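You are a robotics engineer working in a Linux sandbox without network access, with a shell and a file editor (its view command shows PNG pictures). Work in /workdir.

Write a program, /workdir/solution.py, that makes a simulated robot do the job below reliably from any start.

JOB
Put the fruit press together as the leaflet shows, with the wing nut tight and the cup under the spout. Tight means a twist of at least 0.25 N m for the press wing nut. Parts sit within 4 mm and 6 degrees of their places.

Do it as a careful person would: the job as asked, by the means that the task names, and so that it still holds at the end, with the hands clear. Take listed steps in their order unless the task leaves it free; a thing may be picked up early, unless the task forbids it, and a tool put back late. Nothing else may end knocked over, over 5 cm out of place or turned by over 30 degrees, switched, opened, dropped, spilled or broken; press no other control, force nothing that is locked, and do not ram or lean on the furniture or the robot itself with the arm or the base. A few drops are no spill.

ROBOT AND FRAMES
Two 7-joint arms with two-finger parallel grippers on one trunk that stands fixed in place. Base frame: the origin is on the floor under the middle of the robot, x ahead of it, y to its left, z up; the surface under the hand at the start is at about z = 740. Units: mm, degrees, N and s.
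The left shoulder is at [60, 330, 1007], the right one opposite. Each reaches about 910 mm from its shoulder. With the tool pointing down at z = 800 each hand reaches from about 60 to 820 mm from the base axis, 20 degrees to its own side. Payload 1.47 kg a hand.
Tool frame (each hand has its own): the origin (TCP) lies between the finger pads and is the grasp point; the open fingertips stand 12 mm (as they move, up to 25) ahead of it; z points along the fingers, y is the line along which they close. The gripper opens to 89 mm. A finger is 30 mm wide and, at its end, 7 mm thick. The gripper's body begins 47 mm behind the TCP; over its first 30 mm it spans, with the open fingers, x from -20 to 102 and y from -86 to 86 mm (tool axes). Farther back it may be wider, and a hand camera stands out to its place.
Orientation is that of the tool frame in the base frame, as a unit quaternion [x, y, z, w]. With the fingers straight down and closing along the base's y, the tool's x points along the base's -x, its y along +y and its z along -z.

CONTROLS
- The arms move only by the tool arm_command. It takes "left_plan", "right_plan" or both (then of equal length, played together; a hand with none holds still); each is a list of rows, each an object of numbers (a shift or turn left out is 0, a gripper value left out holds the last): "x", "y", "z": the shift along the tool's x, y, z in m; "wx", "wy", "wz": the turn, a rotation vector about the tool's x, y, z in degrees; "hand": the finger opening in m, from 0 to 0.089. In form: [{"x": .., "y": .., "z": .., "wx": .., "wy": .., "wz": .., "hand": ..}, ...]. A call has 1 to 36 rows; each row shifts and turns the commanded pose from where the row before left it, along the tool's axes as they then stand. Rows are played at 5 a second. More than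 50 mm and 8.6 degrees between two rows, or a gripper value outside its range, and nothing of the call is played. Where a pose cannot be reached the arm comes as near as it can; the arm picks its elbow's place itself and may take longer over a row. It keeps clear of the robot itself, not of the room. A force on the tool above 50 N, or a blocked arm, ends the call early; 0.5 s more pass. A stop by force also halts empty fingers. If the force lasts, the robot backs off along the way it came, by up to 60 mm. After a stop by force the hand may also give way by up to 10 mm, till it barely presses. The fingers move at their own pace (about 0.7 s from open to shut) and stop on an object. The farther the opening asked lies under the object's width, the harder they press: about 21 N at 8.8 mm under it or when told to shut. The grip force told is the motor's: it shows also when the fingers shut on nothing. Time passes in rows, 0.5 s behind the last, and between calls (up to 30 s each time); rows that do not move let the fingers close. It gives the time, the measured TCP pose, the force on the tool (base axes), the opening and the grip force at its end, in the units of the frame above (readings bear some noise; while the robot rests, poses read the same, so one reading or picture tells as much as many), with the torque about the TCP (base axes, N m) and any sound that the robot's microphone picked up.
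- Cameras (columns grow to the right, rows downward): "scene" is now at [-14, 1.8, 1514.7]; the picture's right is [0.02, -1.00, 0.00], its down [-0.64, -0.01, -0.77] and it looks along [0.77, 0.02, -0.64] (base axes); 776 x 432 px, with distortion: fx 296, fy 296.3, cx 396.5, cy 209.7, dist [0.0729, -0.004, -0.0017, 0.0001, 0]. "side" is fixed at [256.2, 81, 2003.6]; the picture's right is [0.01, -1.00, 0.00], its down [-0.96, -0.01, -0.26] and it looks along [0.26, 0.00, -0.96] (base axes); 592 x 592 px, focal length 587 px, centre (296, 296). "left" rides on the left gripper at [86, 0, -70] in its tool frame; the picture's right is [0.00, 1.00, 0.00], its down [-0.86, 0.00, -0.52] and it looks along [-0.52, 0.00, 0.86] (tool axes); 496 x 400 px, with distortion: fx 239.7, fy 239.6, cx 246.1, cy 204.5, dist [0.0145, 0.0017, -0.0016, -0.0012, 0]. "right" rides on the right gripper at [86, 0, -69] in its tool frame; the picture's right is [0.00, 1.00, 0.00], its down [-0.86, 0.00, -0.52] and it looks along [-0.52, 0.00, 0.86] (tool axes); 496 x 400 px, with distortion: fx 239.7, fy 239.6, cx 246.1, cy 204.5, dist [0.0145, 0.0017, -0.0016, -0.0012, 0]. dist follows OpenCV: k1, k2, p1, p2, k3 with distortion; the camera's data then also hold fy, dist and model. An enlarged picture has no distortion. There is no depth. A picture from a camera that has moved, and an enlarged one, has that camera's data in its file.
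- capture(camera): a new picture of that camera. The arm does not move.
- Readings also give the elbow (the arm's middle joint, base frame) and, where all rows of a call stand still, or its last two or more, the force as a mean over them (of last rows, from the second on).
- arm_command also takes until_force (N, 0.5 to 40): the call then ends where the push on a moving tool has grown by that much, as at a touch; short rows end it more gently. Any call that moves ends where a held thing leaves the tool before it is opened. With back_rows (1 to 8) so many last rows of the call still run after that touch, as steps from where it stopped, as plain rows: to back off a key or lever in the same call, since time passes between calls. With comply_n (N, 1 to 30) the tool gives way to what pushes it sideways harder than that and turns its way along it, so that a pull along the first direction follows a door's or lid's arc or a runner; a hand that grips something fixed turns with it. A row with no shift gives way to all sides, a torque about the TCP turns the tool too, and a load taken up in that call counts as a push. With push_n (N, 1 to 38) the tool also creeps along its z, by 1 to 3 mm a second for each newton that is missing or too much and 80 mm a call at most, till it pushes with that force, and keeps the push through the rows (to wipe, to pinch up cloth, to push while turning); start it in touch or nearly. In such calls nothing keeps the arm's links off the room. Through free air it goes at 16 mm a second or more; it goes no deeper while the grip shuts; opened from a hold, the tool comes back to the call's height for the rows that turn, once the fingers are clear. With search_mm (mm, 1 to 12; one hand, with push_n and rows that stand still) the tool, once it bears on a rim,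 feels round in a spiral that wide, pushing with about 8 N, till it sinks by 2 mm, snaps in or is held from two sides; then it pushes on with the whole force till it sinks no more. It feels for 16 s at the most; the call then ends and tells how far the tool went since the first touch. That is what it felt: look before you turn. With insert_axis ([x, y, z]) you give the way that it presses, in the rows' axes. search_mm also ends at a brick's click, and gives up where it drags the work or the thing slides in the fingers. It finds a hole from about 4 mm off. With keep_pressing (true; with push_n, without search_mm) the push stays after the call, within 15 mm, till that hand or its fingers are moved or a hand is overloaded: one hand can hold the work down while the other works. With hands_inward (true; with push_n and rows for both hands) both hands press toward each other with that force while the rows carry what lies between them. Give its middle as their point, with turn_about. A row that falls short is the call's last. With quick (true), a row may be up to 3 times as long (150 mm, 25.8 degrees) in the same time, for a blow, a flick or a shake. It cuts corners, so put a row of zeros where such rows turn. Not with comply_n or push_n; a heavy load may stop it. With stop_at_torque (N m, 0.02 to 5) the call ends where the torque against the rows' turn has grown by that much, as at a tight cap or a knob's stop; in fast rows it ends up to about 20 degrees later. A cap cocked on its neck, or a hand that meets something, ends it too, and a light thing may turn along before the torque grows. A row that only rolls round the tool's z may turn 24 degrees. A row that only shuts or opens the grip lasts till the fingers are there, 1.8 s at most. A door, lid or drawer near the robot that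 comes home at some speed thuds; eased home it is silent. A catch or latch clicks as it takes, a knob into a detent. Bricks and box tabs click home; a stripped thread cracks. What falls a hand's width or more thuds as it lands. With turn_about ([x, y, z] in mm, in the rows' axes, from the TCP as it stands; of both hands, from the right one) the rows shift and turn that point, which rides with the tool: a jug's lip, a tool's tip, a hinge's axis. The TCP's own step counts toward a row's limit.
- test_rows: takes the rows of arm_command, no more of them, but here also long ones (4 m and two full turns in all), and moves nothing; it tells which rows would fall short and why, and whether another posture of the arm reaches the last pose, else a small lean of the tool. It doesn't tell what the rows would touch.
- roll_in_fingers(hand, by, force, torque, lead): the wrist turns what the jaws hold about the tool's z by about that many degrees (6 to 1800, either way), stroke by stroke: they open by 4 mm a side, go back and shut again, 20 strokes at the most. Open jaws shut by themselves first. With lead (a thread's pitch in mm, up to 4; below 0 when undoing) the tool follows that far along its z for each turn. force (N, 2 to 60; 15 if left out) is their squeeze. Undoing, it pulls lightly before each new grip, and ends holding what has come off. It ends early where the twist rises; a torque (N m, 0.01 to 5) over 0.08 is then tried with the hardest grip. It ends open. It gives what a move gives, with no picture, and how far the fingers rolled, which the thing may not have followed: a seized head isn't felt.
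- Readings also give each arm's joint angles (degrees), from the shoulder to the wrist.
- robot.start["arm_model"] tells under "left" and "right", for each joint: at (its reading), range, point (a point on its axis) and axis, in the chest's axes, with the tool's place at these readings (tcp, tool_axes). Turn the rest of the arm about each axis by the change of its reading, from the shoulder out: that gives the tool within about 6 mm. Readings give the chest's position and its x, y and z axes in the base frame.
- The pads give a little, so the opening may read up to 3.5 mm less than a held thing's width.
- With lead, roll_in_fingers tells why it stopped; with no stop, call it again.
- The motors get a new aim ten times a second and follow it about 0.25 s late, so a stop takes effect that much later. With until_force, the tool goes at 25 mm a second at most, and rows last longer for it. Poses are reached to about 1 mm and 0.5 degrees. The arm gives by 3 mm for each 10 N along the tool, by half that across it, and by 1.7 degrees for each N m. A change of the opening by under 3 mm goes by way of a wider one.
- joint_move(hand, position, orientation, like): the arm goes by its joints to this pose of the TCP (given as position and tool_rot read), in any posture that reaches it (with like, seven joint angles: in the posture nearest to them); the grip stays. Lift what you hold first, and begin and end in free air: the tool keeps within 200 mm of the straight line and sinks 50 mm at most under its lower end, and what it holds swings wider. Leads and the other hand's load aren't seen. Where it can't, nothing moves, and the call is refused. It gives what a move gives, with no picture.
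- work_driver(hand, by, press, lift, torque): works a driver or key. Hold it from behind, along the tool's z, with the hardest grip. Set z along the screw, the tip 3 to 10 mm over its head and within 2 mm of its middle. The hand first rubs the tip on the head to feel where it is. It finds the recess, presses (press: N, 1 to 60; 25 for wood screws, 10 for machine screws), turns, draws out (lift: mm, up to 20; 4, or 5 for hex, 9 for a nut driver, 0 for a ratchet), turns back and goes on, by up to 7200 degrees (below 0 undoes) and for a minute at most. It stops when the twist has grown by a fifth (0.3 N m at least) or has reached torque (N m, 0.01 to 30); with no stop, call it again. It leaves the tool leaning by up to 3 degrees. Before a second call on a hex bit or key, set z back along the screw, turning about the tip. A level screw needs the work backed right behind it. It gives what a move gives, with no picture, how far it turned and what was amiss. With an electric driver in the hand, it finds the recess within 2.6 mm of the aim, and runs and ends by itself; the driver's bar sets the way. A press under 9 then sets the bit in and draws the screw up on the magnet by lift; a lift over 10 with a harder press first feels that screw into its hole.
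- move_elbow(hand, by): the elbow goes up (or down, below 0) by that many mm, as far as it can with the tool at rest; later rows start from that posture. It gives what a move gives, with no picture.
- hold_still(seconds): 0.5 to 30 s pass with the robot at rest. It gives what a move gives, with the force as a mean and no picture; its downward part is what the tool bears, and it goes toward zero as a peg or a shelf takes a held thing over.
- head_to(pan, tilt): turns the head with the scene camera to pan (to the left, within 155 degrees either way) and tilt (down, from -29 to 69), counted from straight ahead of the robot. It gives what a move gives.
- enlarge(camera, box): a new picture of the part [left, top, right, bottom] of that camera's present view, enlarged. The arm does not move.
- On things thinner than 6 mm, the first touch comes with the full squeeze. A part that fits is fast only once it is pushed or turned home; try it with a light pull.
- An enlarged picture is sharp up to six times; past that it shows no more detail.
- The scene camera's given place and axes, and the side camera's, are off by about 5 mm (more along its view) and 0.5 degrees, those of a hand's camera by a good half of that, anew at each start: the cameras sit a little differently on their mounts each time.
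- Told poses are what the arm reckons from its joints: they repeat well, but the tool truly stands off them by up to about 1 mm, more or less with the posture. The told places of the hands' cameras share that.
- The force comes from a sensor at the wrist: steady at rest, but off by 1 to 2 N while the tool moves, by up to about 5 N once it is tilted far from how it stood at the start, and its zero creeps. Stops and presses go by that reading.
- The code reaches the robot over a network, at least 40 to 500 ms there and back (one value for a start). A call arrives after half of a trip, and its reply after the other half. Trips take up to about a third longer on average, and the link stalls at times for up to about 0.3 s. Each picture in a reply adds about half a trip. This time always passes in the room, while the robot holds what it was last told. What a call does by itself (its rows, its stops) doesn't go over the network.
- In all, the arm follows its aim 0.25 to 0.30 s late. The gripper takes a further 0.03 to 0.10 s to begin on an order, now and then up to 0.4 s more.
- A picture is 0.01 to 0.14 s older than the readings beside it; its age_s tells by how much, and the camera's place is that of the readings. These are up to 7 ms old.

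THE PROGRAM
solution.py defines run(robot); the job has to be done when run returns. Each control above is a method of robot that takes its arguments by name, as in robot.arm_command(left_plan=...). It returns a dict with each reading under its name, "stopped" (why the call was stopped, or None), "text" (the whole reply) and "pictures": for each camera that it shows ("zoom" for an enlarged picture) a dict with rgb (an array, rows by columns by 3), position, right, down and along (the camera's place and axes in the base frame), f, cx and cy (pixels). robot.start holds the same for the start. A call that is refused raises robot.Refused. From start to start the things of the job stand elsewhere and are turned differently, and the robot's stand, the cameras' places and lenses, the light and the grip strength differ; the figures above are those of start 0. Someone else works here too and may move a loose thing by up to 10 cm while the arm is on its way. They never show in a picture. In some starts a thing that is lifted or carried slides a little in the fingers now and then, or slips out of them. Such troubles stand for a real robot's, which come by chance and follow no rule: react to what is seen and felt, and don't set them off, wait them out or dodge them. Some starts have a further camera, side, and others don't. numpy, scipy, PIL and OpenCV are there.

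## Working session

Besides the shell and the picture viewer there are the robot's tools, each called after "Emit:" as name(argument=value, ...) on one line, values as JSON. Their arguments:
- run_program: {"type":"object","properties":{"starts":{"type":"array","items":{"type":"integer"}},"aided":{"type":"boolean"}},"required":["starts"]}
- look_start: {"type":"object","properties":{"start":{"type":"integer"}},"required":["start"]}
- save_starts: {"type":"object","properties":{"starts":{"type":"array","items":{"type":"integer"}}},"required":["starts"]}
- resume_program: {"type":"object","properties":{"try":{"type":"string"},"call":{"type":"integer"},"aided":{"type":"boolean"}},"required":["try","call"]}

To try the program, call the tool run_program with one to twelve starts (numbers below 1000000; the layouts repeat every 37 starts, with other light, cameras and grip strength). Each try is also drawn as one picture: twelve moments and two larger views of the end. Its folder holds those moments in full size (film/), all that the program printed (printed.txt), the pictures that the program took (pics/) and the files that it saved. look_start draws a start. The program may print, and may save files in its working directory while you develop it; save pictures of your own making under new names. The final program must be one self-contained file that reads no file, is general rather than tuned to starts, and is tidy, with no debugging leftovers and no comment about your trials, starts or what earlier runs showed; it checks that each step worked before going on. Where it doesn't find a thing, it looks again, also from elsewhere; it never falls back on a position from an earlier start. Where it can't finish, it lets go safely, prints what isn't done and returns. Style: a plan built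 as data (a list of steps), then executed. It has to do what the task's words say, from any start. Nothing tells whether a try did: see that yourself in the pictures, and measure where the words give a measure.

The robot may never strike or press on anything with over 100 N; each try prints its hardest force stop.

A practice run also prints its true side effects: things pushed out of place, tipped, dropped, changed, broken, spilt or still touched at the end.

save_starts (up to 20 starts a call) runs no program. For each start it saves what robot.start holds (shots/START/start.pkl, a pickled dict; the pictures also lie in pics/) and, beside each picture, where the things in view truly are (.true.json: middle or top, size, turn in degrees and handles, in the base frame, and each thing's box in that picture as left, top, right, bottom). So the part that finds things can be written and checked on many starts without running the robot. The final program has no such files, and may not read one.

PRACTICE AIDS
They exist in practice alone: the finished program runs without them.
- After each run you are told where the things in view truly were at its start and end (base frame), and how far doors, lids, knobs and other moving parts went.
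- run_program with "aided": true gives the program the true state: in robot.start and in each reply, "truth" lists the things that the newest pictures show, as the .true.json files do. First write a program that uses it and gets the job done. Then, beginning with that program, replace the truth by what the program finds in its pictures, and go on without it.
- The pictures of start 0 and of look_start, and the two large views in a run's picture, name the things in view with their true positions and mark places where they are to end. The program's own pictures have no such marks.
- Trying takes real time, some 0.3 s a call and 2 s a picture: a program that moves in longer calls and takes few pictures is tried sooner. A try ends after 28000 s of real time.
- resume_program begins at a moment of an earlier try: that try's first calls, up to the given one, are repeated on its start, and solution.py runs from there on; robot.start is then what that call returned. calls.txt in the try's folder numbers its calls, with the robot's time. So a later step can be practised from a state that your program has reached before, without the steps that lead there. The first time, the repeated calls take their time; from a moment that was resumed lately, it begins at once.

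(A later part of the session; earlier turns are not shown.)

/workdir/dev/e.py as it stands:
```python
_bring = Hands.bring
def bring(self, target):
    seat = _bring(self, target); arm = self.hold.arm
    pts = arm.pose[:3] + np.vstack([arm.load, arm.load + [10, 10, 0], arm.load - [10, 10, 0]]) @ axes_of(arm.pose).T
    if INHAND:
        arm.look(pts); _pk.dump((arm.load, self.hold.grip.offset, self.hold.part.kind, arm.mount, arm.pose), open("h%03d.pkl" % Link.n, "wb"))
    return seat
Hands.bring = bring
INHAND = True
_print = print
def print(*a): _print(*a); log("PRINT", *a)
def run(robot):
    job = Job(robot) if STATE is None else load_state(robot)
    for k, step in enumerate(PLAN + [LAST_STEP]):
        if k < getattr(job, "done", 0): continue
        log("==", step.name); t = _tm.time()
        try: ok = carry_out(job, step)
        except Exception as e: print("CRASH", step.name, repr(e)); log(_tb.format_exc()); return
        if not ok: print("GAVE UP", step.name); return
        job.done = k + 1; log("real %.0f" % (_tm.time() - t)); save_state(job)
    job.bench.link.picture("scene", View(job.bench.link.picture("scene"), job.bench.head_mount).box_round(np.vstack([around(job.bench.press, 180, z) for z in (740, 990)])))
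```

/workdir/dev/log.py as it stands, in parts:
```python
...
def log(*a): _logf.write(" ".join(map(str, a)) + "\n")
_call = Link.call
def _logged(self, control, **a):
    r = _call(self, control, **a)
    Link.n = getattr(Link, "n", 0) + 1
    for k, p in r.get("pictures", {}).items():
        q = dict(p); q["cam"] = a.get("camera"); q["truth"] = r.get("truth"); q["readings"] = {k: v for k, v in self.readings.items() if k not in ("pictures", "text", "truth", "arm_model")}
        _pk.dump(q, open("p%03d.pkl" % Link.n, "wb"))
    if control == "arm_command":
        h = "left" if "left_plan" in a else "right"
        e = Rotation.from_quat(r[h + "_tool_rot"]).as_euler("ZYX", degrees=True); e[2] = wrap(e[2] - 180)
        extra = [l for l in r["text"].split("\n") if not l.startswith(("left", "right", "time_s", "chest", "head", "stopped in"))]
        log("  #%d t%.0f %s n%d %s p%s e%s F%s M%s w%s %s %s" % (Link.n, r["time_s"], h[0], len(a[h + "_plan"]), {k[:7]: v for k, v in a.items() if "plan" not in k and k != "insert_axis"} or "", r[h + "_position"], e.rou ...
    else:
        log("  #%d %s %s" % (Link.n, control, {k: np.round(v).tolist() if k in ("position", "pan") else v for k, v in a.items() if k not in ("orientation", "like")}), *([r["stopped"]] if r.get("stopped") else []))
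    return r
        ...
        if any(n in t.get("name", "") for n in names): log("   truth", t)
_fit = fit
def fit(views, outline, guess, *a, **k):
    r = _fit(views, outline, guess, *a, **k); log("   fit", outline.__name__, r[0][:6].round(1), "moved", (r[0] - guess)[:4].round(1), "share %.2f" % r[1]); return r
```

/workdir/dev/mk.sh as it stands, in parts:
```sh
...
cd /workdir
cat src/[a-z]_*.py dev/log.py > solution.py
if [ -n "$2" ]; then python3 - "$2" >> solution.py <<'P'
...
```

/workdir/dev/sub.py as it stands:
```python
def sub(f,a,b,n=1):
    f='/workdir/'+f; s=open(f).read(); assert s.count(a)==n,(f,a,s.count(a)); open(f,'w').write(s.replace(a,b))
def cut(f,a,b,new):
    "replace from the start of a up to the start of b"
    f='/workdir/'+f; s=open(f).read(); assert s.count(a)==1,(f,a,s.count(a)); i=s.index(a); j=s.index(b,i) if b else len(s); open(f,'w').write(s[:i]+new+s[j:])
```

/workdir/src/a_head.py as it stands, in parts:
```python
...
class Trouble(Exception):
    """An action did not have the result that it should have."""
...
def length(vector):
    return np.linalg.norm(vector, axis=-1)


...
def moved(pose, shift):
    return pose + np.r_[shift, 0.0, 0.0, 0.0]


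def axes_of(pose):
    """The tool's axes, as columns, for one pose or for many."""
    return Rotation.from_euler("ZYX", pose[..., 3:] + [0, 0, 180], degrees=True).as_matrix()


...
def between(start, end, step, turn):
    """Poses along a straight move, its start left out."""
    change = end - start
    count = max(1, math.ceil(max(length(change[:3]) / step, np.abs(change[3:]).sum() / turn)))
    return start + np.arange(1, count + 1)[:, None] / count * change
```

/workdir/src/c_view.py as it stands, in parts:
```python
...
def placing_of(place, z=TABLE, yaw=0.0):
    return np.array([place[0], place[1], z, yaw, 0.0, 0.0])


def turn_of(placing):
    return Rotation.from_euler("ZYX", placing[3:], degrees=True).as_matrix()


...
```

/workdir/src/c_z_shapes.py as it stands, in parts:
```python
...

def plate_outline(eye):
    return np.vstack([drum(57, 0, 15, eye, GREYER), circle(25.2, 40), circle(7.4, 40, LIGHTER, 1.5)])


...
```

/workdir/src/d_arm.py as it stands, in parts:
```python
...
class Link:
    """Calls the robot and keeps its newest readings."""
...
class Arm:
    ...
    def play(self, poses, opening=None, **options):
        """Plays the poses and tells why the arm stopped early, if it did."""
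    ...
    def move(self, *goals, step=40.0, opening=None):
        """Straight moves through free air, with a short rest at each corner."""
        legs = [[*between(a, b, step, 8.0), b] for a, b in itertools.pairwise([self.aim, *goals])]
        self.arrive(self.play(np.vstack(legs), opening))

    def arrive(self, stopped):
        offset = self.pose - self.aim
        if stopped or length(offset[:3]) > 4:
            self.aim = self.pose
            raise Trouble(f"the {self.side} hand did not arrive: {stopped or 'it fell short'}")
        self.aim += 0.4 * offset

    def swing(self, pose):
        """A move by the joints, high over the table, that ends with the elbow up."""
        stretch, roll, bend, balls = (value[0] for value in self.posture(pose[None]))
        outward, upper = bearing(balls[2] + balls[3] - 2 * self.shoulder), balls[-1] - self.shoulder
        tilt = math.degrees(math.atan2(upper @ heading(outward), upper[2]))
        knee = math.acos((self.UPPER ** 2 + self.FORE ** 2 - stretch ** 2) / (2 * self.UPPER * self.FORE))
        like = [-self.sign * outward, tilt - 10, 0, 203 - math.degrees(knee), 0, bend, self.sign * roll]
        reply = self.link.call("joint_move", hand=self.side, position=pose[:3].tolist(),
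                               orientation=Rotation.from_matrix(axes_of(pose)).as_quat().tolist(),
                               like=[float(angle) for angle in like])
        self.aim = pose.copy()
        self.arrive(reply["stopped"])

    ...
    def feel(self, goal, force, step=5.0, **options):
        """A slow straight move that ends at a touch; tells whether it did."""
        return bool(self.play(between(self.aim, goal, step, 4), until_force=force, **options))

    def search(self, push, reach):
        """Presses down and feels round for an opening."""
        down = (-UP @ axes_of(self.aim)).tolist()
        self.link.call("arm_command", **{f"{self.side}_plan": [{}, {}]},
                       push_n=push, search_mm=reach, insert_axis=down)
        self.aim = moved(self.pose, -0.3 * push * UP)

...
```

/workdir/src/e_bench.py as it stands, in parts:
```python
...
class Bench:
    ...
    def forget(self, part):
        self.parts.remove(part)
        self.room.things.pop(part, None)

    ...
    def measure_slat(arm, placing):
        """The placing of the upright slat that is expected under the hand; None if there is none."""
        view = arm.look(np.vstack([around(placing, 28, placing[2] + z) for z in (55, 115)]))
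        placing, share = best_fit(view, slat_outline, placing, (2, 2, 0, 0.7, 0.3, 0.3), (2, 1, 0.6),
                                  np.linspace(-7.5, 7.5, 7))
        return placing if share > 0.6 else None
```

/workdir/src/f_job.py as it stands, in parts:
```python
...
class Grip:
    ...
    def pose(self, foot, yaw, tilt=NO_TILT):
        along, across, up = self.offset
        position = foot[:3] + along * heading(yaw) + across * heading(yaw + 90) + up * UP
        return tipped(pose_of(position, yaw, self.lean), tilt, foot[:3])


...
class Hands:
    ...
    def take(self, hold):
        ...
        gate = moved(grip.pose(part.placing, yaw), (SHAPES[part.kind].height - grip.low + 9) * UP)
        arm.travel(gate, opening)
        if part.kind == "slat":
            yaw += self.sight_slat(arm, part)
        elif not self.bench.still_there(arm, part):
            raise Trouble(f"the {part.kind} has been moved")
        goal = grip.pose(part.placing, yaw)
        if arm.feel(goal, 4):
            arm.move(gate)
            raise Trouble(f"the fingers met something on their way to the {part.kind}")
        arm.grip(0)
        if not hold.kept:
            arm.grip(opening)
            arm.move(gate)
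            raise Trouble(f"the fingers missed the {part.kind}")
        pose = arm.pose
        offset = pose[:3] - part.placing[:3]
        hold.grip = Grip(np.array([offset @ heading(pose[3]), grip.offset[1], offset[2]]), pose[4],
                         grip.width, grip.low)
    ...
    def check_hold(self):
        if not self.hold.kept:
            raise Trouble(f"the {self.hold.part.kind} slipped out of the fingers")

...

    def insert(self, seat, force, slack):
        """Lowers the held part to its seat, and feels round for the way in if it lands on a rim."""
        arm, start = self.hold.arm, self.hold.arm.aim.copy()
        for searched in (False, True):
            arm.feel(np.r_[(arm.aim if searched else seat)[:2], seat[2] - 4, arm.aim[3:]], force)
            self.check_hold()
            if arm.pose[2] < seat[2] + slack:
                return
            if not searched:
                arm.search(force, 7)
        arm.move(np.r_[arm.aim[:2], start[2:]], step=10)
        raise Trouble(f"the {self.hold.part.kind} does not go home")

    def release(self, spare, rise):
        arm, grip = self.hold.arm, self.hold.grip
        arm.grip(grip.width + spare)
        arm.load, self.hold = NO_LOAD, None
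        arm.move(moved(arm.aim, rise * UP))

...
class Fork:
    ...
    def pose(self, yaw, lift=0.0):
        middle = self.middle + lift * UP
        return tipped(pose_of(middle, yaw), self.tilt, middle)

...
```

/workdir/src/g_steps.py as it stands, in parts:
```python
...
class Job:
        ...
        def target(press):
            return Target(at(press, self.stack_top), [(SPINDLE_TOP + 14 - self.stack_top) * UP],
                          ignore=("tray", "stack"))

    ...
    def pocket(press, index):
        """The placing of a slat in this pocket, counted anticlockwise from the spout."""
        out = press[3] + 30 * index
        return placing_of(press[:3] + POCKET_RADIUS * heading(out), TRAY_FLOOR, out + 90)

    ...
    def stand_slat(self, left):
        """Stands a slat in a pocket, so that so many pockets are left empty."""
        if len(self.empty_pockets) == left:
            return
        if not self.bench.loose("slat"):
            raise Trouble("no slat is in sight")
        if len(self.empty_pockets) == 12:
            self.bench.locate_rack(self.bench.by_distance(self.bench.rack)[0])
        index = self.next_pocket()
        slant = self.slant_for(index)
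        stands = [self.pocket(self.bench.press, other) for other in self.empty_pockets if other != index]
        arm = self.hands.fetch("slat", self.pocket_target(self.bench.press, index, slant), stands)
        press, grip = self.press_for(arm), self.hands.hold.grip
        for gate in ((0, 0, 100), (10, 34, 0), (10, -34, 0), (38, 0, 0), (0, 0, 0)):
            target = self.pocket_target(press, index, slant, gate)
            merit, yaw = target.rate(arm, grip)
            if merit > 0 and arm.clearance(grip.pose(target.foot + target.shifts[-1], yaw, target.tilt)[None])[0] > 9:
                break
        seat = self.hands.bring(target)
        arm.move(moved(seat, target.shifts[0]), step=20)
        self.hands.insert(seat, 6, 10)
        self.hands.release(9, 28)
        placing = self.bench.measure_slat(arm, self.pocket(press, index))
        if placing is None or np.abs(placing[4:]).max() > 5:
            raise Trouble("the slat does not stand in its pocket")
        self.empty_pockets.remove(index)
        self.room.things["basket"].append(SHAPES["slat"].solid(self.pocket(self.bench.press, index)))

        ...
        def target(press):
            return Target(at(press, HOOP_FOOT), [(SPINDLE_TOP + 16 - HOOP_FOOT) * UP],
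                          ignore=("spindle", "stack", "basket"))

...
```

```bash
cd /workdir && python3 - <<'P'
exec(open('dev/sub.py').read())
cut('src/d_arm.py','    def arrive(self','    def swing(','''    def arrive(self, stopped):
        """Checks a move through free air, and makes up for what the commanded pose has drifted."""
        goal = self.aim
        if not stopped and length(self.pose - goal) > 2.5:
            self.aim = self.pose
            stopped = self.play([*between(self.aim, goal, 10, 8), goal], until_force=10)
        offset = self.pose - goal
        if stopped or length(offset[:3]) > 4:
            self.aim = self.pose
            raise Trouble(f"the {self.side} hand did not arrive: {stopped or 'it fell short'}")
        self.aim += 0.4 * offset

''')
cut('src/f_job.py','    def insert(self','    def release(','''    def insert(self, seat, force, slack):
        """Lowers the held part to its seat, and feels round for the way in if it lands on a rim."""
        arm, start = self.hold.arm, self.hold.arm.aim.copy()
        place, searched, left = seat, False, math.inf
        while left > 2:
            arm.feel(np.r_[place[:2], seat[2] - 4, arm.aim[3:]], force)
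            self.check_hold()
            before, left = left, arm.pose[2] - seat[2]
            if left > before - 2:
                if left < slack:
                    return
                if searched:
                    arm.move(np.r_[arm.aim[:2], start[2:]], step=10)
                    raise Trouble(f"the {self.hold.part.kind} does not go home")
                arm.search(force, 7)
                place, searched, left = arm.aim, True, math.inf

''')
sub('src/f_job.py','''            arm.move(gate)
            raise Trouble(f"the fingers missed the {part.kind}")''','''            arm.move(gate)
            self.bench.forget(part)
            raise Trouble(f"the fingers missed the {part.kind}")''')
sub('src/g_steps.py','''        arm.move(moved(seat, target.shifts[0]), step=20)
''','''        if arm.feel(moved(seat, target.shifts[0]), 4):
            arm.move(moved(seat, target.shifts[-1]))
            raise Trouble("the slat meets something on its way to the pocket")
''')
sub('src/g_steps.py','''        placing = self.bench.measure_slat(arm, self.pocket(press, index))
        if placing is None or np.abs(placing[4:]).max() > 5:
''','''        if self.bench.measure_slat(arm, self.pocket(press, index)) is None:
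''')
sub('dev/e.py','''open("h%03d.pkl" % Link.n, "wb"))
''','''open("h%03d.pkl" % Link.n, "wb"))
        mid = (arm.pose[:3] + arm.load @ axes_of(arm.pose).T); mid = (mid.max(0) + mid.min(0)) / 2
        near = sorted(LAST[0].get("truth") or [], key=lambda t: length(np.array(t["centre"]) - mid))[:1]
        for t in near: log("   INHAND", self.hold.part.kind, t["name"], ((t["centre"] - mid) @ turn_of(placing_of((0, 0), 0, arm.pose[3]))).round(1), "tilt", t["tilt"])
''')
sub('dev/log.py','''    Link.n = getattr(Link, "n", 0) + 1
''','''    Link.n = getattr(Link, "n", 0) + 1; LAST[0] = r
''')
sub('dev/log.py','_call = Link.call\n','_call = Link.call\nLAST = [None]\n')
sub('dev/log.py','''_fit = fit
def fit(views, outline, guess, *a, **k):
    r = _fit(views, outline, guess, *a, **k); log(''','''_fit, _best_fit = fit, best_fit
def best_fit(view, outline, guess, *a):
    global fit
    keep, fit = fit, _fit
    r = _best_fit(view, outline, guess, *a); fit = keep
    log("   fit", outline.__name__, r[0][:6].round(1), "moved", (r[0] - guess)[:4].round(1), "share %.2f" % r[1]); return r
def fit(views, outline, guess, *a, **k):
    r = _fit(views, outline, guess, *a, **k); log(''')
P
dev/mk.sh dev/e.py
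```

```text
(no output)
```

Emit:
run_program(starts=[0,9,5,12], aided=true)

```text
start 0: the program ran to its end; ended at 901 s after 405 calls; force stops 0; side effects: none; picture: runs/021_start0/film.png
truly, at the start (base frame, mm): fruit press base middle [618.0, 132.0, 857.0], turned -90.0 degrees; press slat middle [518.0, 534.0, 803.0], turned -89.0 degrees; press slat middle [520.0, 474.0, 803.0], turned -89.0 degrees; press slat middle [521.0, 414.0, 803.0], turned -89.0 degrees; press slat middle [522.0, 354.0, 803.0], turned -89.0 degrees; press slat middle [584.0, 535.0, 803.0], turned -89.0 degrees; press slat middle [585.0, 475.0, 803.0], turned -89.0 degrees; press slat middle [587.0, 415.0, 803.0], turned -89.0 degrees; press slat middle [588.0, 355.0, 803.0], turned -89.0 degrees; press slat middle [650.0, 537.0, 803.0], turned -89.0 degrees; press slat middle [651.0, 477.0, 803.0], turned -89.0 degrees; press slat middle [653.0, 417.0, 803.0], turned -89.0 degrees; press slat middle [654.0, 357.0, 803.0], turned -89.0 degrees; pressing plate middle [476.0, -228.0, 760.0], turned -169.0 degrees; spacer block middle [479.0, -104.0, 755.0], turned 136.0 degrees; spacer block middle [446.0, 150.0, 755.0], turned 164.0 degrees
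truly, at the end (base frame, mm): fruit press base middle [618.0, 132.0, 857.0], turned -91.0 degrees; press slat middle [688.0, 168.0, 873.0], turned 89.0 degrees; press slat middle [679.0, 134.0, 873.0], turned -121.0 degrees; press slat middle [652.0, 109.0, 873.0], turned -151.0 degrees; press slat middle [617.0, 100.0, 873.0], turned 179.0 degrees; press slat middle [584.0, 232.0, 874.0], turned -151.0 degrees; press slat middle [620.0, 239.0, 873.0], turned 179.0 degrees; press slat middle [655.0, 230.0, 873.0], turned 149.0 degrees; press slat middle [680.0, 203.0, 873.0], turned 119.0 degrees; press slat middle [583.0, 110.0, 873.0], turned 149.0 degrees; press slat middle [558.0, 136.0, 874.0], turned 119.0 degrees; press slat middle [548.0, 171.0, 873.0], turned 89.0 degrees; press slat middle [558.0, 206.0, 873.0], turned -121.0 degrees; pressing plate middle [618.0, 170.0, 836.0], turned 0.0 degrees; spacer block middle [618.0, 169.0, 871.0], turned 75.0 degrees; spacer block middle [619.0, 170.0, 901.0], turned 173.0 degrees
put spacer 1 on the spindle: the spacer has been moved
fit the hoop over the slats: the hoop does not go home
tighten the wing nut: the left hand did not arrive: stopped in row 3 (left hand): the held thing left the tool; the commanded pose is now the measured one
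tighten the wing nut: the left hand did not arrive: stopped in row 3 (left hand): the held thing left the tool; the commanded pose is now the measured one
tighten the wing nut: the left hand did not arrive: stopped in row 3 (left hand): the held thing left the tool; the commanded pose is now the measured one
tighten the wing nut: the left hand did not arrive: stopped in row 3 (left hand): the held thing left the tool; the commanded pose is now the measured one
tighten the wing nut: the left hand did not arrive: stopped in row 4 (left hand): the held thing left the tool; the commanded pose is now the measured one
GAVE UP tighten the wing nut

start 9: the program ran to its end; ended at 1522 s after 558 calls; force stops 0; side effects: none; picture: runs/021_start9/film.png
truly, at the start (base frame, mm): fruit press base middle [637.0, 9.0, 857.0], turned 165.0 degrees; press slat middle [642.0, 397.0, 803.0], turned -97.0 degrees; press slat middle [635.0, 338.0, 803.0], turned -97.0 degrees; press slat middle [628.0, 278.0, 803.0], turned -97.0 degrees; press slat middle [621.0, 218.0, 803.0], turned -97.0 degrees; press slat middle [707.0, 390.0, 803.0], turned -97.0 degrees; press slat middle [700.0, 330.0, 803.0], turned -97.0 degrees; press slat middle [694.0, 271.0, 803.0], turned -97.0 degrees; press slat middle [687.0, 211.0, 803.0], turned -97.0 degrees; press slat middle [773.0, 382.0, 803.0], turned -97.0 degrees; press slat middle [766.0, 323.0, 803.0], turned -97.0 degrees; press slat middle [759.0, 263.0, 803.0], turned -97.0 degrees; press slat middle [752.0, 203.0, 803.0], turned -97.0 degrees; pressing plate middle [555.0, -381.0, 760.0], turned -110.0 degrees; spacer block middle [418.0, -22.0, 755.0], turned 69.0 degrees; spacer block middle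 [576.0, -222.0, 755.0], turned -92.0 degrees
truly, at the end (base frame, mm): fruit press base middle [631.0, -7.0, 857.0], turned 160.0 degrees; press slat middle [611.0, -67.0, 874.0], turned 130.0 degrees; press slat middle [596.0, -33.0, 874.0], turned 100.0 degrees; press slat middle [600.0, 4.0, 874.0], turned 70.0 degrees; press slat middle [712.0, -73.0, 873.0], turned -140.0 degrees; press slat middle [733.0, -8.0, 874.0], turned 100.0 degrees; press slat middle [732.0, -43.0, 874.0], turned 71.0 degrees; press slat middle [642.0, -88.0, 874.0], turned 160.0 degrees; press slat middle [680.0, -90.0, 874.0], turned -170.0 degrees; press slat middle [622.0, 33.0, 874.0], turned -140.0 degrees; press slat middle [654.0, 47.0, 874.0], turned -170.0 degrees; press slat middle [689.0, 44.0, 874.0], turned 160.0 degrees; press slat middle [718.0, 23.0, 874.0], turned -50.0 degrees; pressing plate middle [668.0, -20.0, 836.0], turned 30.0 degrees; spacer block middle [667.0, -21.0, 871.0], turned -144.0 degrees; spacer block middle [667.0, -20.0, 901.0], turned -156.0 degrees
tighten the wing nut: the right hand did not arrive: stopped in row 4 (right hand): the held thing left the tool; the commanded pose is now the measured one
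tighten the wing nut: the right hand did not arrive: stopped in row 3 (right hand): the held thing left the tool; the commanded pose is now the measured one
tighten the wing nut: the right hand did not arrive: stopped in row 4 (right hand): the held thing left the tool; the commanded pose is now the measured one
tighten the wing nut: the nut does not get tight
tighten the wing nut: the nut does not get tight
GAVE UP tighten the wing nut

start 5: the program ran to its end; ended at 839 s after 363 calls; force stops 0; side effects: none; picture: runs/021_start5/film.png
truly, at the start (base frame, mm): fruit press base middle [505.0, 148.0, 857.0], turned -89.0 degrees; press slat middle [434.0, 519.0, 803.0], turned -89.0 degrees; press slat middle [436.0, 459.0, 803.0], turned -89.0 degrees; press slat middle [437.0, 399.0, 803.0], turned -89.0 degrees; press slat middle [438.0, 339.0, 803.0], turned -89.0 degrees; press slat middle [500.0, 520.0, 803.0], turned -89.0 degrees; press slat middle [502.0, 460.0, 803.0], turned -89.0 degrees; press slat middle [503.0, 400.0, 803.0], turned -89.0 degrees; press slat middle [504.0, 340.0, 803.0], turned -89.0 degrees; press slat middle [566.0, 522.0, 803.0], turned -89.0 degrees; press slat middle [568.0, 462.0, 803.0], turned -89.0 degrees; press slat middle [569.0, 402.0, 803.0], turned -89.0 degrees; press slat middle [570.0, 342.0, 803.0], turned -89.0 degrees; pressing plate middle [402.0, -282.0, 760.0], turned 97.0 degrees; spacer block middle [334.0, 51.0, 755.0], turned 42.0 degrees; spacer block middle [496.0, -83.0, 755.0], turned -135.0 degrees
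truly, at the end (base frame, mm): fruit press base middle [503.0, 149.0, 857.0], turned -92.0 degrees; press slat middle [574.0, 184.0, 873.0], turned 88.0 degrees; press slat middle [564.0, 150.0, 873.0], turned -122.0 degrees; press slat middle [538.0, 125.0, 873.0], turned -152.0 degrees; press slat middle [502.0, 116.0, 873.0], turned 178.0 degrees; press slat middle [471.0, 248.0, 873.0], turned -152.0 degrees; press slat middle [507.0, 256.0, 873.0], turned 178.0 degrees; press slat middle [542.0, 246.0, 873.0], turned 148.0 degrees; press slat middle [566.0, 219.0, 873.0], turned 118.0 degrees; press slat middle [468.0, 127.0, 873.0], turned 148.0 degrees; press slat middle [442.0, 153.0, 873.0], turned 118.0 degrees; press slat middle [434.0, 188.0, 873.0], turned 88.0 degrees; press slat middle [445.0, 224.0, 873.0], turned -122.0 degrees; pressing plate middle [505.0, 187.0, 836.0], turned -116.0 degrees; spacer block middle [504.0, 187.0, 871.0], turned -101.0 degrees; spacer block middle [505.0, 187.0, 901.0], turned 172.0 degrees
tighten the wing nut: the left hand did not arrive: stopped in row 3 (left hand): the held thing left the tool; the commanded pose is now the measured one
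tighten the wing nut: the left hand did not arrive: stopped in row 4 (left hand): the held thing left the tool; the commanded pose is now the measured one
tighten the wing nut: the left hand did not arrive: stopped in row 4 (left hand): the held thing left the tool; the commanded pose is now the measured one
tighten the wing nut: the left hand did not arrive: stopped in row 3 (left hand): the held thing left the tool; the commanded pose is now the measured one
tighten the wing nut: the left hand did not arrive: stopped in row 4 (left hand): the held thing left the tool; the commanded pose is now the measured one
GAVE UP tighten the wing nut

start 12: the program ran to its end; ended at 851 s after 357 calls; force stops 0; side effects: press nut is still touched; picture: runs/021_start12/film.png
truly, at the start (base frame, mm): fruit press base middle [460.0, 273.0, 857.0], turned -90.0 degrees; press slat middle [399.0, 661.0, 803.0], turned -81.0 degrees; press slat middle [408.0, 602.0, 803.0], turned -81.0 degrees; press slat middle [418.0, 543.0, 803.0], turned -81.0 degrees; press slat middle [428.0, 484.0, 803.0], turned -81.0 degrees; press slat middle [464.0, 672.0, 803.0], turned -81.0 degrees; press slat middle [473.0, 613.0, 803.0], turned -81.0 degrees; press slat middle [483.0, 554.0, 803.0], turned -81.0 degrees; press slat middle [493.0, 495.0, 803.0], turned -81.0 degrees; press slat middle [529.0, 683.0, 803.0], turned -81.0 degrees; press slat middle [539.0, 624.0, 803.0], turned -81.0 degrees; press slat middle [548.0, 565.0, 803.0], turned -81.0 degrees; press slat middle [558.0, 505.0, 803.0], turned -81.0 degrees; pressing plate middle [410.0, -9.0, 760.0], turned -6.0 degrees; spacer block middle [616.0, 135.0, 755.0], turned 73.0 degrees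; spacer block middle [292.0, 87.0, 755.0], turned -162.0 degrees
truly, at the end (base frame, mm): fruit press base middle [457.0, 274.0, 857.0], turned -95.0 degrees; press slat middle [523.0, 342.0, 873.0], turned 116.0 degrees; press slat middle [517.0, 272.0, 873.0], turned -124.0 degrees; press slat middle [490.0, 249.0, 873.0], turned -154.0 degrees; press slat middle [455.0, 242.0, 873.0], turned 176.0 degrees; press slat middle [429.0, 375.0, 873.0], turned -154.0 degrees; press slat middle [465.0, 382.0, 873.0], turned 176.0 degrees; press slat middle [499.0, 369.0, 873.0], turned 146.0 degrees; press slat middle [529.0, 307.0, 873.0], turned 86.0 degrees; press slat middle [420.0, 254.0, 873.0], turned 147.0 degrees; press slat middle [396.0, 281.0, 873.0], turned 116.0 degrees; press slat middle [390.0, 317.0, 873.0], turned 86.0 degrees; press slat middle [401.0, 351.0, 873.0], turned -124.0 degrees; pressing plate middle [460.0, 311.0, 836.0], turned -130.0 degrees; spacer block middle [460.0, 312.0, 931.0], turned 89.0 degrees; spacer block middle [460.0, 311.0, 901.0], turned 33.0 degrees
tighten the wing nut: the left hand did not arrive: stopped in row 3 (left hand): the held thing left the tool; the commanded pose is now the measured one
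tighten the wing nut: the left hand did not arrive: stopped in row 3 (left hand): the held thing left the tool; the commanded pose is now the measured one
tighten the wing nut: the left hand did not arrive: stopped in row 4 (left hand): the held thing left the tool; the commanded pose is now the measured one
tighten the wing nut: the left hand did not arrive: stopped in row 4 (left hand): the held thing left the tool; the commanded pose is now the measured one
tighten the wing nut: the left hand did not arrive: stopped in row 3 (left hand): the held thing left the tool; the commanded pose is now the measured one
GAVE UP tighten the wing nut
```

```bash
cd /workdir; grep -n "== start the wing" -A90 runs/021_start5/log.txt | sed -e "s/{'camera': '\([a-z]*\)'.*/\1/" -e 's/  */ /g' -e 's/_outline//' -e "s/{'until_f': \([0-9]*\)}/u\1/" -e 's/^[0-9]*.//' -e 's/; the commanded.*//' | cut -c1-175
```

```text
== start the wing nut
 #264 t617 l n17 p[407.4, 613.6, 878.6] e[30. -0. 0.1] F[0.4, -0.6, -0.1] M[0.1, 0.05, -0.03] w65.3 
 #265 enlarge left
 fit nut [410.2 610.6 740. 31. 0. 0. ] moved [1.2 2.1 0. 1. ] share 0.63
 #266 t619 l n4 p[407.7, 608.7, 808.7] e[30.8 20.2 0.2] F[0.1, -0.3, -0.1] M[0.06, 0.0, -0.05] w56.4 
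 #267 capture left
 fit nut [410. 610.6 740. 31. 0. 0. ] moved [-0.3 -0.1 0. 0. ] share 0.64
 #268 t622 l n8 u4 p[407.8, 608.7, 771.6] e[31.3 20.1 0.1] F[0.3, 0.0, 0.6] M[0.03, 0.01, -0.03] w56.4 
 #269 t623 l n1 p[407.9, 609.0, 772.5] e[31.2 20. 0.1] F[0.3, 0.0, 0.1] M[0.02, 0.02, -0.03] w34.0 
 #270 t625 l n3 p[407.5, 609.5, 816.9] e[31.3 20. 0.2] F[0.4, -0.4, -2.3] M[0.06, 0.05, -0.06] w34.0 
 #271 t630 l n18 p[503.2, 182.4, 1020.4] e[49.8 19.9 -0.2] F[0.3, -0.4, -2.2] M[0.08, 0.02, -0.06] w34.0 
 #272 enlarge left
 INHAND nut spacer block [ 1. 0.8 -102.9] tilt 0
 #273 t632 l n9 u4 p[502.9, 182.5, 1001.5] e[49.9 19.9 -0.1] F[0.5, -0.2, -2.5] M[0.09, 0.04, -0.05] w34.0 row 9: TOUCH 
 #274 t637 l n18 {'stop_at': 0.3} p[504.4, 188.2, 1001.1] e[-80.2 20. -0.1] F[1.7, -0.6, 0.3] M[0.16, 0.03, -0.03] w34.0 
 #275 t638 l n4 u5 p[504.4, 188.1, 1001.1] e[-80.2 20. -0.1] F[1.7, -0.7, -2.1] M[0.04, 0.03, -0.03] w34.0 row 3: TOUCH 
 #276 t639 l n1 p[503.4, 188.0, 1001.2] e[-80.2 20. -0.1] F[0.6, -0.9, 0.4] M[0.12, 0.07, -0.01] w46.4 
 #277 t640 l n3 p[503.8, 187.9, 1042.6] e[-80.2 20. -0.1] F[0.5, -0.8, -0.2] M[0.14, 0.07, -0.01] w46.4 
real 63
STATE 277
== tighten the wing nut
 #278 t647 l n29 p[504.4, 185.3, 1034.7] e[77.2 0.1 -0.1] F[0.3, -0.6, 0.1] M[0.11, 0.04, -0.03] w46.4 
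 #279 t650 l n5 u6 p[504.8, 185.1, 993.0] e[77.2 0.1 -0.1] F[0.8, -0.4, 0.0] M[0.07, 0.1, -0.03] w46.4 
 #280 t653 l n14 {'stop_at': 0.3} p[504.9, 184.9, 992.5] e[-108.1 0.1 0.1] F[0.4, -0.7, -0.3] M[0.09, 0.07, -0.01] w46.4 
 #281 t656 l n12 p[505.0, 185.0, 1035.1] e[94.9 -0.1 0.1] F[0.1, 0.0, -0.2] M[0.02, 0.01, -0.03] w46.4 
 #282 t659 l n5 u6 p[505.6, 185.1, 992.6] e[94.9 -0.2 0.1] F[0.3, -0.4, 0.4] M[0.06, 0.03, -0.03] w46.4 
 #283 t662 l n15 {'stop_at': 0.3} p[504.9, 185.0, 992.9] e[-108.2 0.1 0.1] F[0.8, -0.5, 0.0] M[0.09, 0.07, -0.03] w46.4 
 #284 t665 l n12 p[504.7, 184.8, 1034.9] e[94.9 0. -0.2] F[0.4, -0.5, 0.0] M[0.09, 0.05, -0.03] w46.4 
 #285 t668 l n5 u6 p[505.1, 184.8, 992.5] e[94.8 0. 0. ] F[0.5, -0.4, 0.2] M[0.07, 0.06, -0.03] w46.4 
 #286 t672 l n15 {'stop_at': 0.3} p[504.9, 184.8, 992.6] e[-108.2 0.1 0.2] F[0.3, -0.4, -0.4] M[0.04, 0.06, -0.02] w46.4 
 #287 t675 l n12 p[505.0, 184.6, 1035.4] e[94.8 0. -0.2] F[0.5, -0.4, 0.2] M[0.07, 0.06, -0.03] w46.4 
 #288 t677 l n5 u6 p[505.2, 184.7, 993.1] e[94.6 0. -0.2] F[0.4, -0.7, -0.1] M[0.1, 0.05, -0.03] w46.4 
 #289 t681 l n15 {'stop_at': 0.3} p[504.9, 184.7, 992.6] e[-108. 0.1 0.1] F[0.5, -0.4, 0.1] M[0.09, 0.05, -0.02] w46.4 
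 #290 t684 l n12 p[505.7, 185.0, 1034.9] e[94.9 0.2 0.2] F[0.8, -0.2, 0.1] M[0.04, 0.11, -0.03] w46.4 
 #291 t686 l n5 u6 p[504.7, 185.1, 992.8] e[94.8 0.2 0.1] F[0.6, -0.3, -0.1] M[0.05, 0.07, -0.02] w46.4 
 #292 t690 l n15 {'stop_at': 0.3} p[504.8, 185.1, 992.9] e[-108.2 0. 0. ] F[0.3, -0.4, -0.4] M[0.09, 0.05, 0.01] w46.8 
 #293 t693 l n12 p[504.4, 185.2, 1034.9] e[94.9 0. 0. ] F[0.6, -0.6, 0.0] M[0.11, 0.08, -0.03] w46.4 
 #294 t695 l n5 u6 p[505.0, 184.3, 992.7] e[94.8 0. 0. ] F[0.3, -0.5, -0.3] M[0.08, 0.03, -0.03] w46.4 
 #295 t699 l n15 {'stop_at': 0.3} p[505.1, 184.5, 993.0] e[-108. 0.1 0.3] F[0.5, -0.4, 0.1] M[0.1, 0.05, -0.02] w46.4 
 #296 t702 l n12 p[504.4, 184.7, 1035.2] e[94.8 0. 0. ] F[0.4, -0.4, -0.1] M[0.07, 0.06, -0.03] w46.4 
 #297 t705 l n5 u6 p[505.0, 184.3, 992.6] e[94.8 -0.2 -0. ] F[0.4, -0.3, -0.1] M[0.05, 0.04, -0.03] w46.4 
 #298 t708 l n15 {'stop_at': 0.3} p[505.1, 184.5, 993.2] e[-108.2 0.1 0.2] F[0.4, -0.2, -0.2] M[0.1, -0.02, -0.02] w46.4 
 #299 t711 l n12 p[504.4, 184.7, 1035.1] e[94.8 -0.2 -0.1] F[0.1, -0.5, -0.1] M[0.09, 0.0, -0.04] w46.4 
 #300 t714 l n5 u6 p[504.4, 184.2, 993.0] e[94.8 -0.2 -0.1] F[0.2, -0.7, 0.1] M[0.11, 0.02, -0.03] w46.4 
 #301 t718 l n15 {'stop_at': 0.3} p[504.7, 184.5, 992.7] e[-108.2 0.1 -0.1] F[0.8, -0.3, 0.0] M[0.12, 0.04, -0.01] w46.4 
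 #302 t721 l n12 p[504.8, 184.5, 1035.1] e[94.9 0.3 -0.1] F[0.2, -0.5, 0.3] M[0.08, 0.02, -0.03] w46.4 
 #303 t723 l n5 u6 p[504.1, 184.5, 992.6] e[94.8 -0.3 0.1] F[0.0, -0.4, -0.1] M[0.06, -0.01, -0.05] w46.4 
 #304 t727 l n15 {'stop_at': 0.3} p[504.9, 184.9, 993.1] e[-108.4 0.1 0.1] F[0.4, -0.7, 0.0] M[0.11, 0.05, -0.03] w46.4 
 #305 t730 l n12 p[504.7, 184.3, 1035.0] e[94.6 0. -0.2] F[0.4, -0.5, 0.1] M[0.08, 0.04, -0.04] w46.4 
 #306 t732 l n5 u6 p[505.0, 184.4, 993.2] e[95.1 -0. 0.2] F[0.4, -0.5, 0.2] M[0.08, 0.04, -0.03] w46.4 
 #307 t736 l n15 {'stop_at': 0.3} p[505.1, 184.7, 992.7] e[-108. 0.3 0. ] F[0.4, -0.4, -0.2] M[0.08, 0.03, -0.03] w46.4 
 #308 t739 l n12 p[505.0, 184.5, 1035.0] e[95.1 0.1 -0.1] F[0.3, -0.5, 0.6] M[0.08, 0.03, -0.03] w46.4 
 #309 t741 l n5 u6 p[504.8, 184.3, 993.0] e[94.9 -0.2 -0. ] F[0.7, 0.0, -0.1] M[0.02, 0.09, -0.03] w46.4 
 #310 t745 l n15 {'stop_at': 0.3} p[504.9, 184.7, 993.0] e[-108.4 0.2 -0.1] F[0.7, -0.4, 0.1] M[0.07, 0.06, -0.02] w46.8 
 #311 t748 l n12 p[504.8, 184.0, 1035.0] e[94.9 -0.1 0.4] F[0.0, -0.6, -0.1] M[0.1, -0.01, -0.03] w46.4 
 #312 t751 l n5 u6 p[505.3, 184.5, 992.4] e[94.9 -0.1 0.4] F[0.8, -0.8, 0.5] M[0.13, 0.1, -0.04] w46.4 
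 #313 t753 l n15 {'stop_at': 0.3} p[505.1, 184.7, 992.7] e[-25.8 0.1 -0. ] F[0.6, -0.5, 0.2] M[0.08, 0.06, -0.03] w45.2 row 11: the torque grew by the amount asked
 #314 t755 l n4 p[504.9, 184.9, 992.3] e[-31. 0.1 -0. ] F[0.3, -0.7, -0.1] M[0.12, 0.03, -0.03] w45.2 
 #315 t756 l n4 p[504.9, 184.9, 992.3] e[-36.2 0.1 -0. ] F[0.5, -0.2, 0.2] M[0.03, 0.05, -0.04] w45.2 
 #316 t758 l n4 p[505.2, 185.0, 992.1] e[-39.5 0.1 -0. ] F[1.6, -1.1, -0.5] M[0.03, 0.11, 0.77] w47.6 
 #317 t759 l n9 p[504.9, 184.6, 992.1] e[-31.4 0.1 -0. ] F[0.5, -1.0, 0.0] M[0.17, 0.07, -0.03] w45.2 row 3: the held thing left the tool
PRINT tighten the wing nut: the left hand did not arrive: stopped in row 3 (left hand): the held thing left the tool
 #318 t762 l n8 p[504.6, 184.8, 1035.0] e[-17.7 0. 0. ] F[0.7, -0.7, -0.1] M[0.11, 0.09, -0.03] w45.2 
 #319 t764 l n5 u6 p[504.8, 184.7, 993.4] e[-17.8 0. 0. ] F[1.0, -0.5, 0.0] M[0.08, 0.14, -0.03] w45.2 
 #320 t766 l n8 {'stop_at': 0.3} p[505.2, 184.9, 993.2] e[-39.8 -0.1 0. ] F[0.7, -0.9, -0.1] M[0.13, 0.07, -0.04] w46.1 row 4: the torque grew by the amount asked
 #321 t767 l n4 p[505.3, 184.8, 993.2] e[-45.3 -0.1 0. ] F[0.3, -0.8, 0.3] M[0.13, 0.04, -0.03] w46.1 
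 #322 t769 l n4 p[505.6, 185.0, 993.1] e[-49.1 -0.3 -0. ] F[0.3, -1.6, 0.0] M[0.14, 0.08, 0.66] w48.5 
 #323 t770 l n4 p[506.0, 185.0, 992.8] e[-51.4 -0.3 -0. ] F[3.1, -3.6, 0.0] M[0.2, -0.56, 2.04] w50.8 
 #324 t771 l n9 p[504.9, 184.1, 993.4] e[-41.6 -0.3 -0. ] F[0.2, 0.0, -0.1] M[0.01, 0.03, -0.04] w45.2 row 4: the held thing left the tool
PRINT tighten the wing nut: the left hand did not arrive: stopped in row 4 (left hand): the held thing left the tool
 #325 t773 l n5 p[504.9, 183.7, 1130.3] e[-41.5 -0.4 0. ] F[0.5, -0.7, 0.0] M[0.12, 0.07, -0.03] w45.2 
 #326 joint_move {'hand': 'left', 'position': [187.0, 602.0, 1200.0]}
 #327 head_to {'pan': 20.0, 'tilt': 55.0}
 #328 capture scene
 #329 enlarge scene
 #330 enlarge scene
 #331 joint_move {'hand': 'left', 'position': [505.0, 185.0, 1130.0]}
 #332 t785 l n4 p[505.1, 184.7, 1035.4] e[-31.7 0.1 -0.1] F[0.1, -0.7, -0.2] M[0.12, 0.01, -0.04] w45.2 
 #333 t788 l n5 u6 p[504.9, 184.3, 993.4] e[-31.7 0. -0.3] F[0.4, -0.6, 0.3] M[0.1, 0.04, -0.03] w45.2 
 #334 t789 l n7 {'stop_at': 0.3} p[505.8, 185.1, 992.7] e[-49.6 -0.3 -0.1] F[0.8, -0.5, 0.0] M[0.09, 0.11, -0.04] w46.4 row 4: the torque grew by the amount asked
 #335 t790 l n4 p[505.7, 185.1, 992.7] e[-55.4 -0.3 -0.1] F[0.3, -0.6, -0.2] M[0.1, 0.02, -0.03] w46.4 
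 #336 t792 l n4 p[505.6, 185.0, 992.7] e[-60.3 -0.3 -0.1] F[0.1, -1.0, -0.1] M[0.08, 0.03, 0.03] w46.8 
 #337 t794 l n4 p[505.9, 184.9, 992.4] e[-62.4 -0.3 -0.1] F[1.4, -3.7, -0.1] M[0.12, 0.2, 1.82] w49.1 
 #338 t795 l n9 p[506.1, 184.7, 992.7] e[-52.2 -0.3 -0. ] F[0.4, -0.6, 0.1] M[0.09, 0.04, -0.03] w48.5 row 4: the held thing left the tool
PRINT tighten the wing nut: the left hand did not arrive: stopped in row 4 (left hand): the held thing left the tool
 #339 t797 l n5 p[505.3, 184.8, 1130.7] e[-52.2 0. 0. ] F[0.4, -0.7, 0.0] M[0.11, 0.06, -0.04] w45.6 
 #340 joint_move {'hand': 'left', 'position': [187.0, 602.0, 1200.0]}
 #341 head_to {'pan': 20.0, 'tilt': 55.0}
 #342 capture scene
 #343 enlarge scene
 #344 enlarge scene
```

```bash
cd /workdir && grep -h INHAND runs/021_start*/log.txt | awk '{$1="";print}' | sed -e 's/press //' -e 's/  */ /g' | paste - - - - | cut -c1-200
```

```text
 plate pressing plate [0. 0.8 0.1] tilt 0	 spacer spacer block [0.9 0.1 0.2] tilt 0	 spacer spacer block [-0.7 -0.2 -0.6] tilt 0	 spacer spacer block [ 1.2 -1.5 -103.2] tilt 0
 slat slat [0.7 0.1 0.2] tilt 0	 slat slat [ 1. 0.5 -0.2] tilt 0	 slat slat [ 0.9 0.6 -0.4] tilt 0	 slat slat [ 0.7 -0.4 -0.6] tilt 0
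 slat slat [ 0.6 0.7 -0.3] tilt 1	 slat slat [ 0.4 0.3 -0.3] tilt 0	 slat slat [0. 0.9 0.3] tilt 0	 slat slat [1.6 0.6 0.3] tilt 0
 slat slat [ 1. -0.2 0. ] tilt 0	 slat slat [-0.2 -0.4 0.2] tilt 0	 slat slat [ 0.6 0.5 -0.2] tilt 0	 slat slat [0.4 0.9 0.2] tilt 0
 hoop spacer block [ 0.2 0.9 -98.9] tilt 0	 hoop slat [-393.6 196.7 80.4] tilt 0	 hoop spacer block [ -0.1 1.8 -97.9] tilt 0	 washer spacer block [ 0.5 1.4 -93.9] tilt 0
 nut spacer block [ 1.6 0.7 -102.3] tilt 0	 plate pressing plate [ 0.4 -0.7 -0.2] tilt 0	 spacer fruit base [ 35.9 -7.5 -147.6] tilt 0	 spacer spacer block [-0.1 0.5 -0. ] tilt 0
 spacer spacer block [ 0.8 -0.2 0.1] tilt 0	 slat slat [ 0.3 -0.1 -0.1] tilt 0	 slat slat [-0. -0.2 0.2] tilt 1	 slat slat [-0.2 -0.5 0.2] tilt 0
 slat slat [ 0.2 0.1 -0.4] tilt 0	 slat slat [-0.2 0.2 0.5] tilt 0	 slat slat [-0.7 -0.1 -0.5] tilt 0	 slat slat [ 0.6 -0.3 0.1] tilt 0
 slat slat [ 0. -0.7 0.2] tilt 0	 slat slat [-0.1 -0.8 0. ] tilt 0	 slat slat [ 0. 0.2 -0.3] tilt 0	 slat slat [ 0.3 -0.2 0.4] tilt 0
 slat slat [-0.8 -0.1 0.1] tilt 0	 hoop spacer block [ 1.5 0.4 -66.7] tilt 0	 washer spacer block [ 2.2 -0.4 -64.6] tilt 0	 nut spacer block [ -0.1 -0.9 -72.8] tilt 0
 plate pressing plate [-1.3 0.1 0.8] tilt 0	 spacer spacer block [-0.9 -0.4 0.2] tilt 0	 spacer spacer block [-0.2 0.1 0.3] tilt 0	 spacer spacer block [ 0.7 -0.1 -103.4] tilt 0
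 slat slat [ 1. -0.4 0.1] tilt 0	 slat slat [ 1.2 -0.3 -0.4] tilt 1	 slat slat [ 1. -0.5 0.1] tilt 0	 slat slat [ 1.2 -0.6 -0.2] tilt 0
 slat slat [0.5 0.6 0.1] tilt 0	 slat slat [ 0.7 -0.6 0.4] tilt 1	 slat slat [ 1. -0.2 0.2] tilt 0	 slat slat [ 1. -0. -0.4] tilt 0
 slat slat [1.5 0.4 0. ] tilt 0	 slat slat [ 0.5 -0.7 -0.1] tilt 0	 slat slat [ 0.9 0.3 -0.6] tilt 0	 slat slat [ 0.8 0.1 -0.8] tilt 0
 hoop spacer block [ 0.1 -1. -96.3] tilt 0	 washer spacer block [ -0.4 1.4 -94.1] tilt 0	 nut spacer block [ 1. 0.8 -102.9] tilt 0	 plate pressing plate [-1.2 -0.4 -6.7] tilt 1
 spacer spacer block [ 1.1 -0.7 0.1] tilt 0	 spacer spacer block [-0.2 -0. -0.6] tilt 0	 spacer spacer block [ 0.5 0.8 -102.5] tilt 0	 slat slat [ 1.5 -0.3 -0.1] tilt 0
 slat slat [-0.7 -0.5 -0. ] tilt 0	 slat slat [ 0.1 -0.3 0.8] tilt 0	 slat slat [ 0.2 -0.9 0.8] tilt 0	 slat slat [-0.7 -0. -2.3] tilt 0
 slat slat [-0.2 -0.2 -0.2] tilt 0	 slat slat [0.1 0. 0.2] tilt 0	 slat slat [ 0.3 -0.4 -7.5] tilt 1	 slat slat [ 0.5 -0.2 0. ] tilt 0
 slat slat [-0.3 0.6 -2.5] tilt 1	 slat slat [-0. 0.4 0.4] tilt 0	 slat slat [-0.6 -0.5 0.7] tilt 0	 slat slat [-0.4 -0.1 0.4] tilt 0
 hoop spacer block [ -0.2 0.5 -98.7] tilt 0	 washer spacer block [ 0.8 -1.8 -93. ] tilt 0	 nut spacer block [ 1. -0.1 -102. ] tilt 0	
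```

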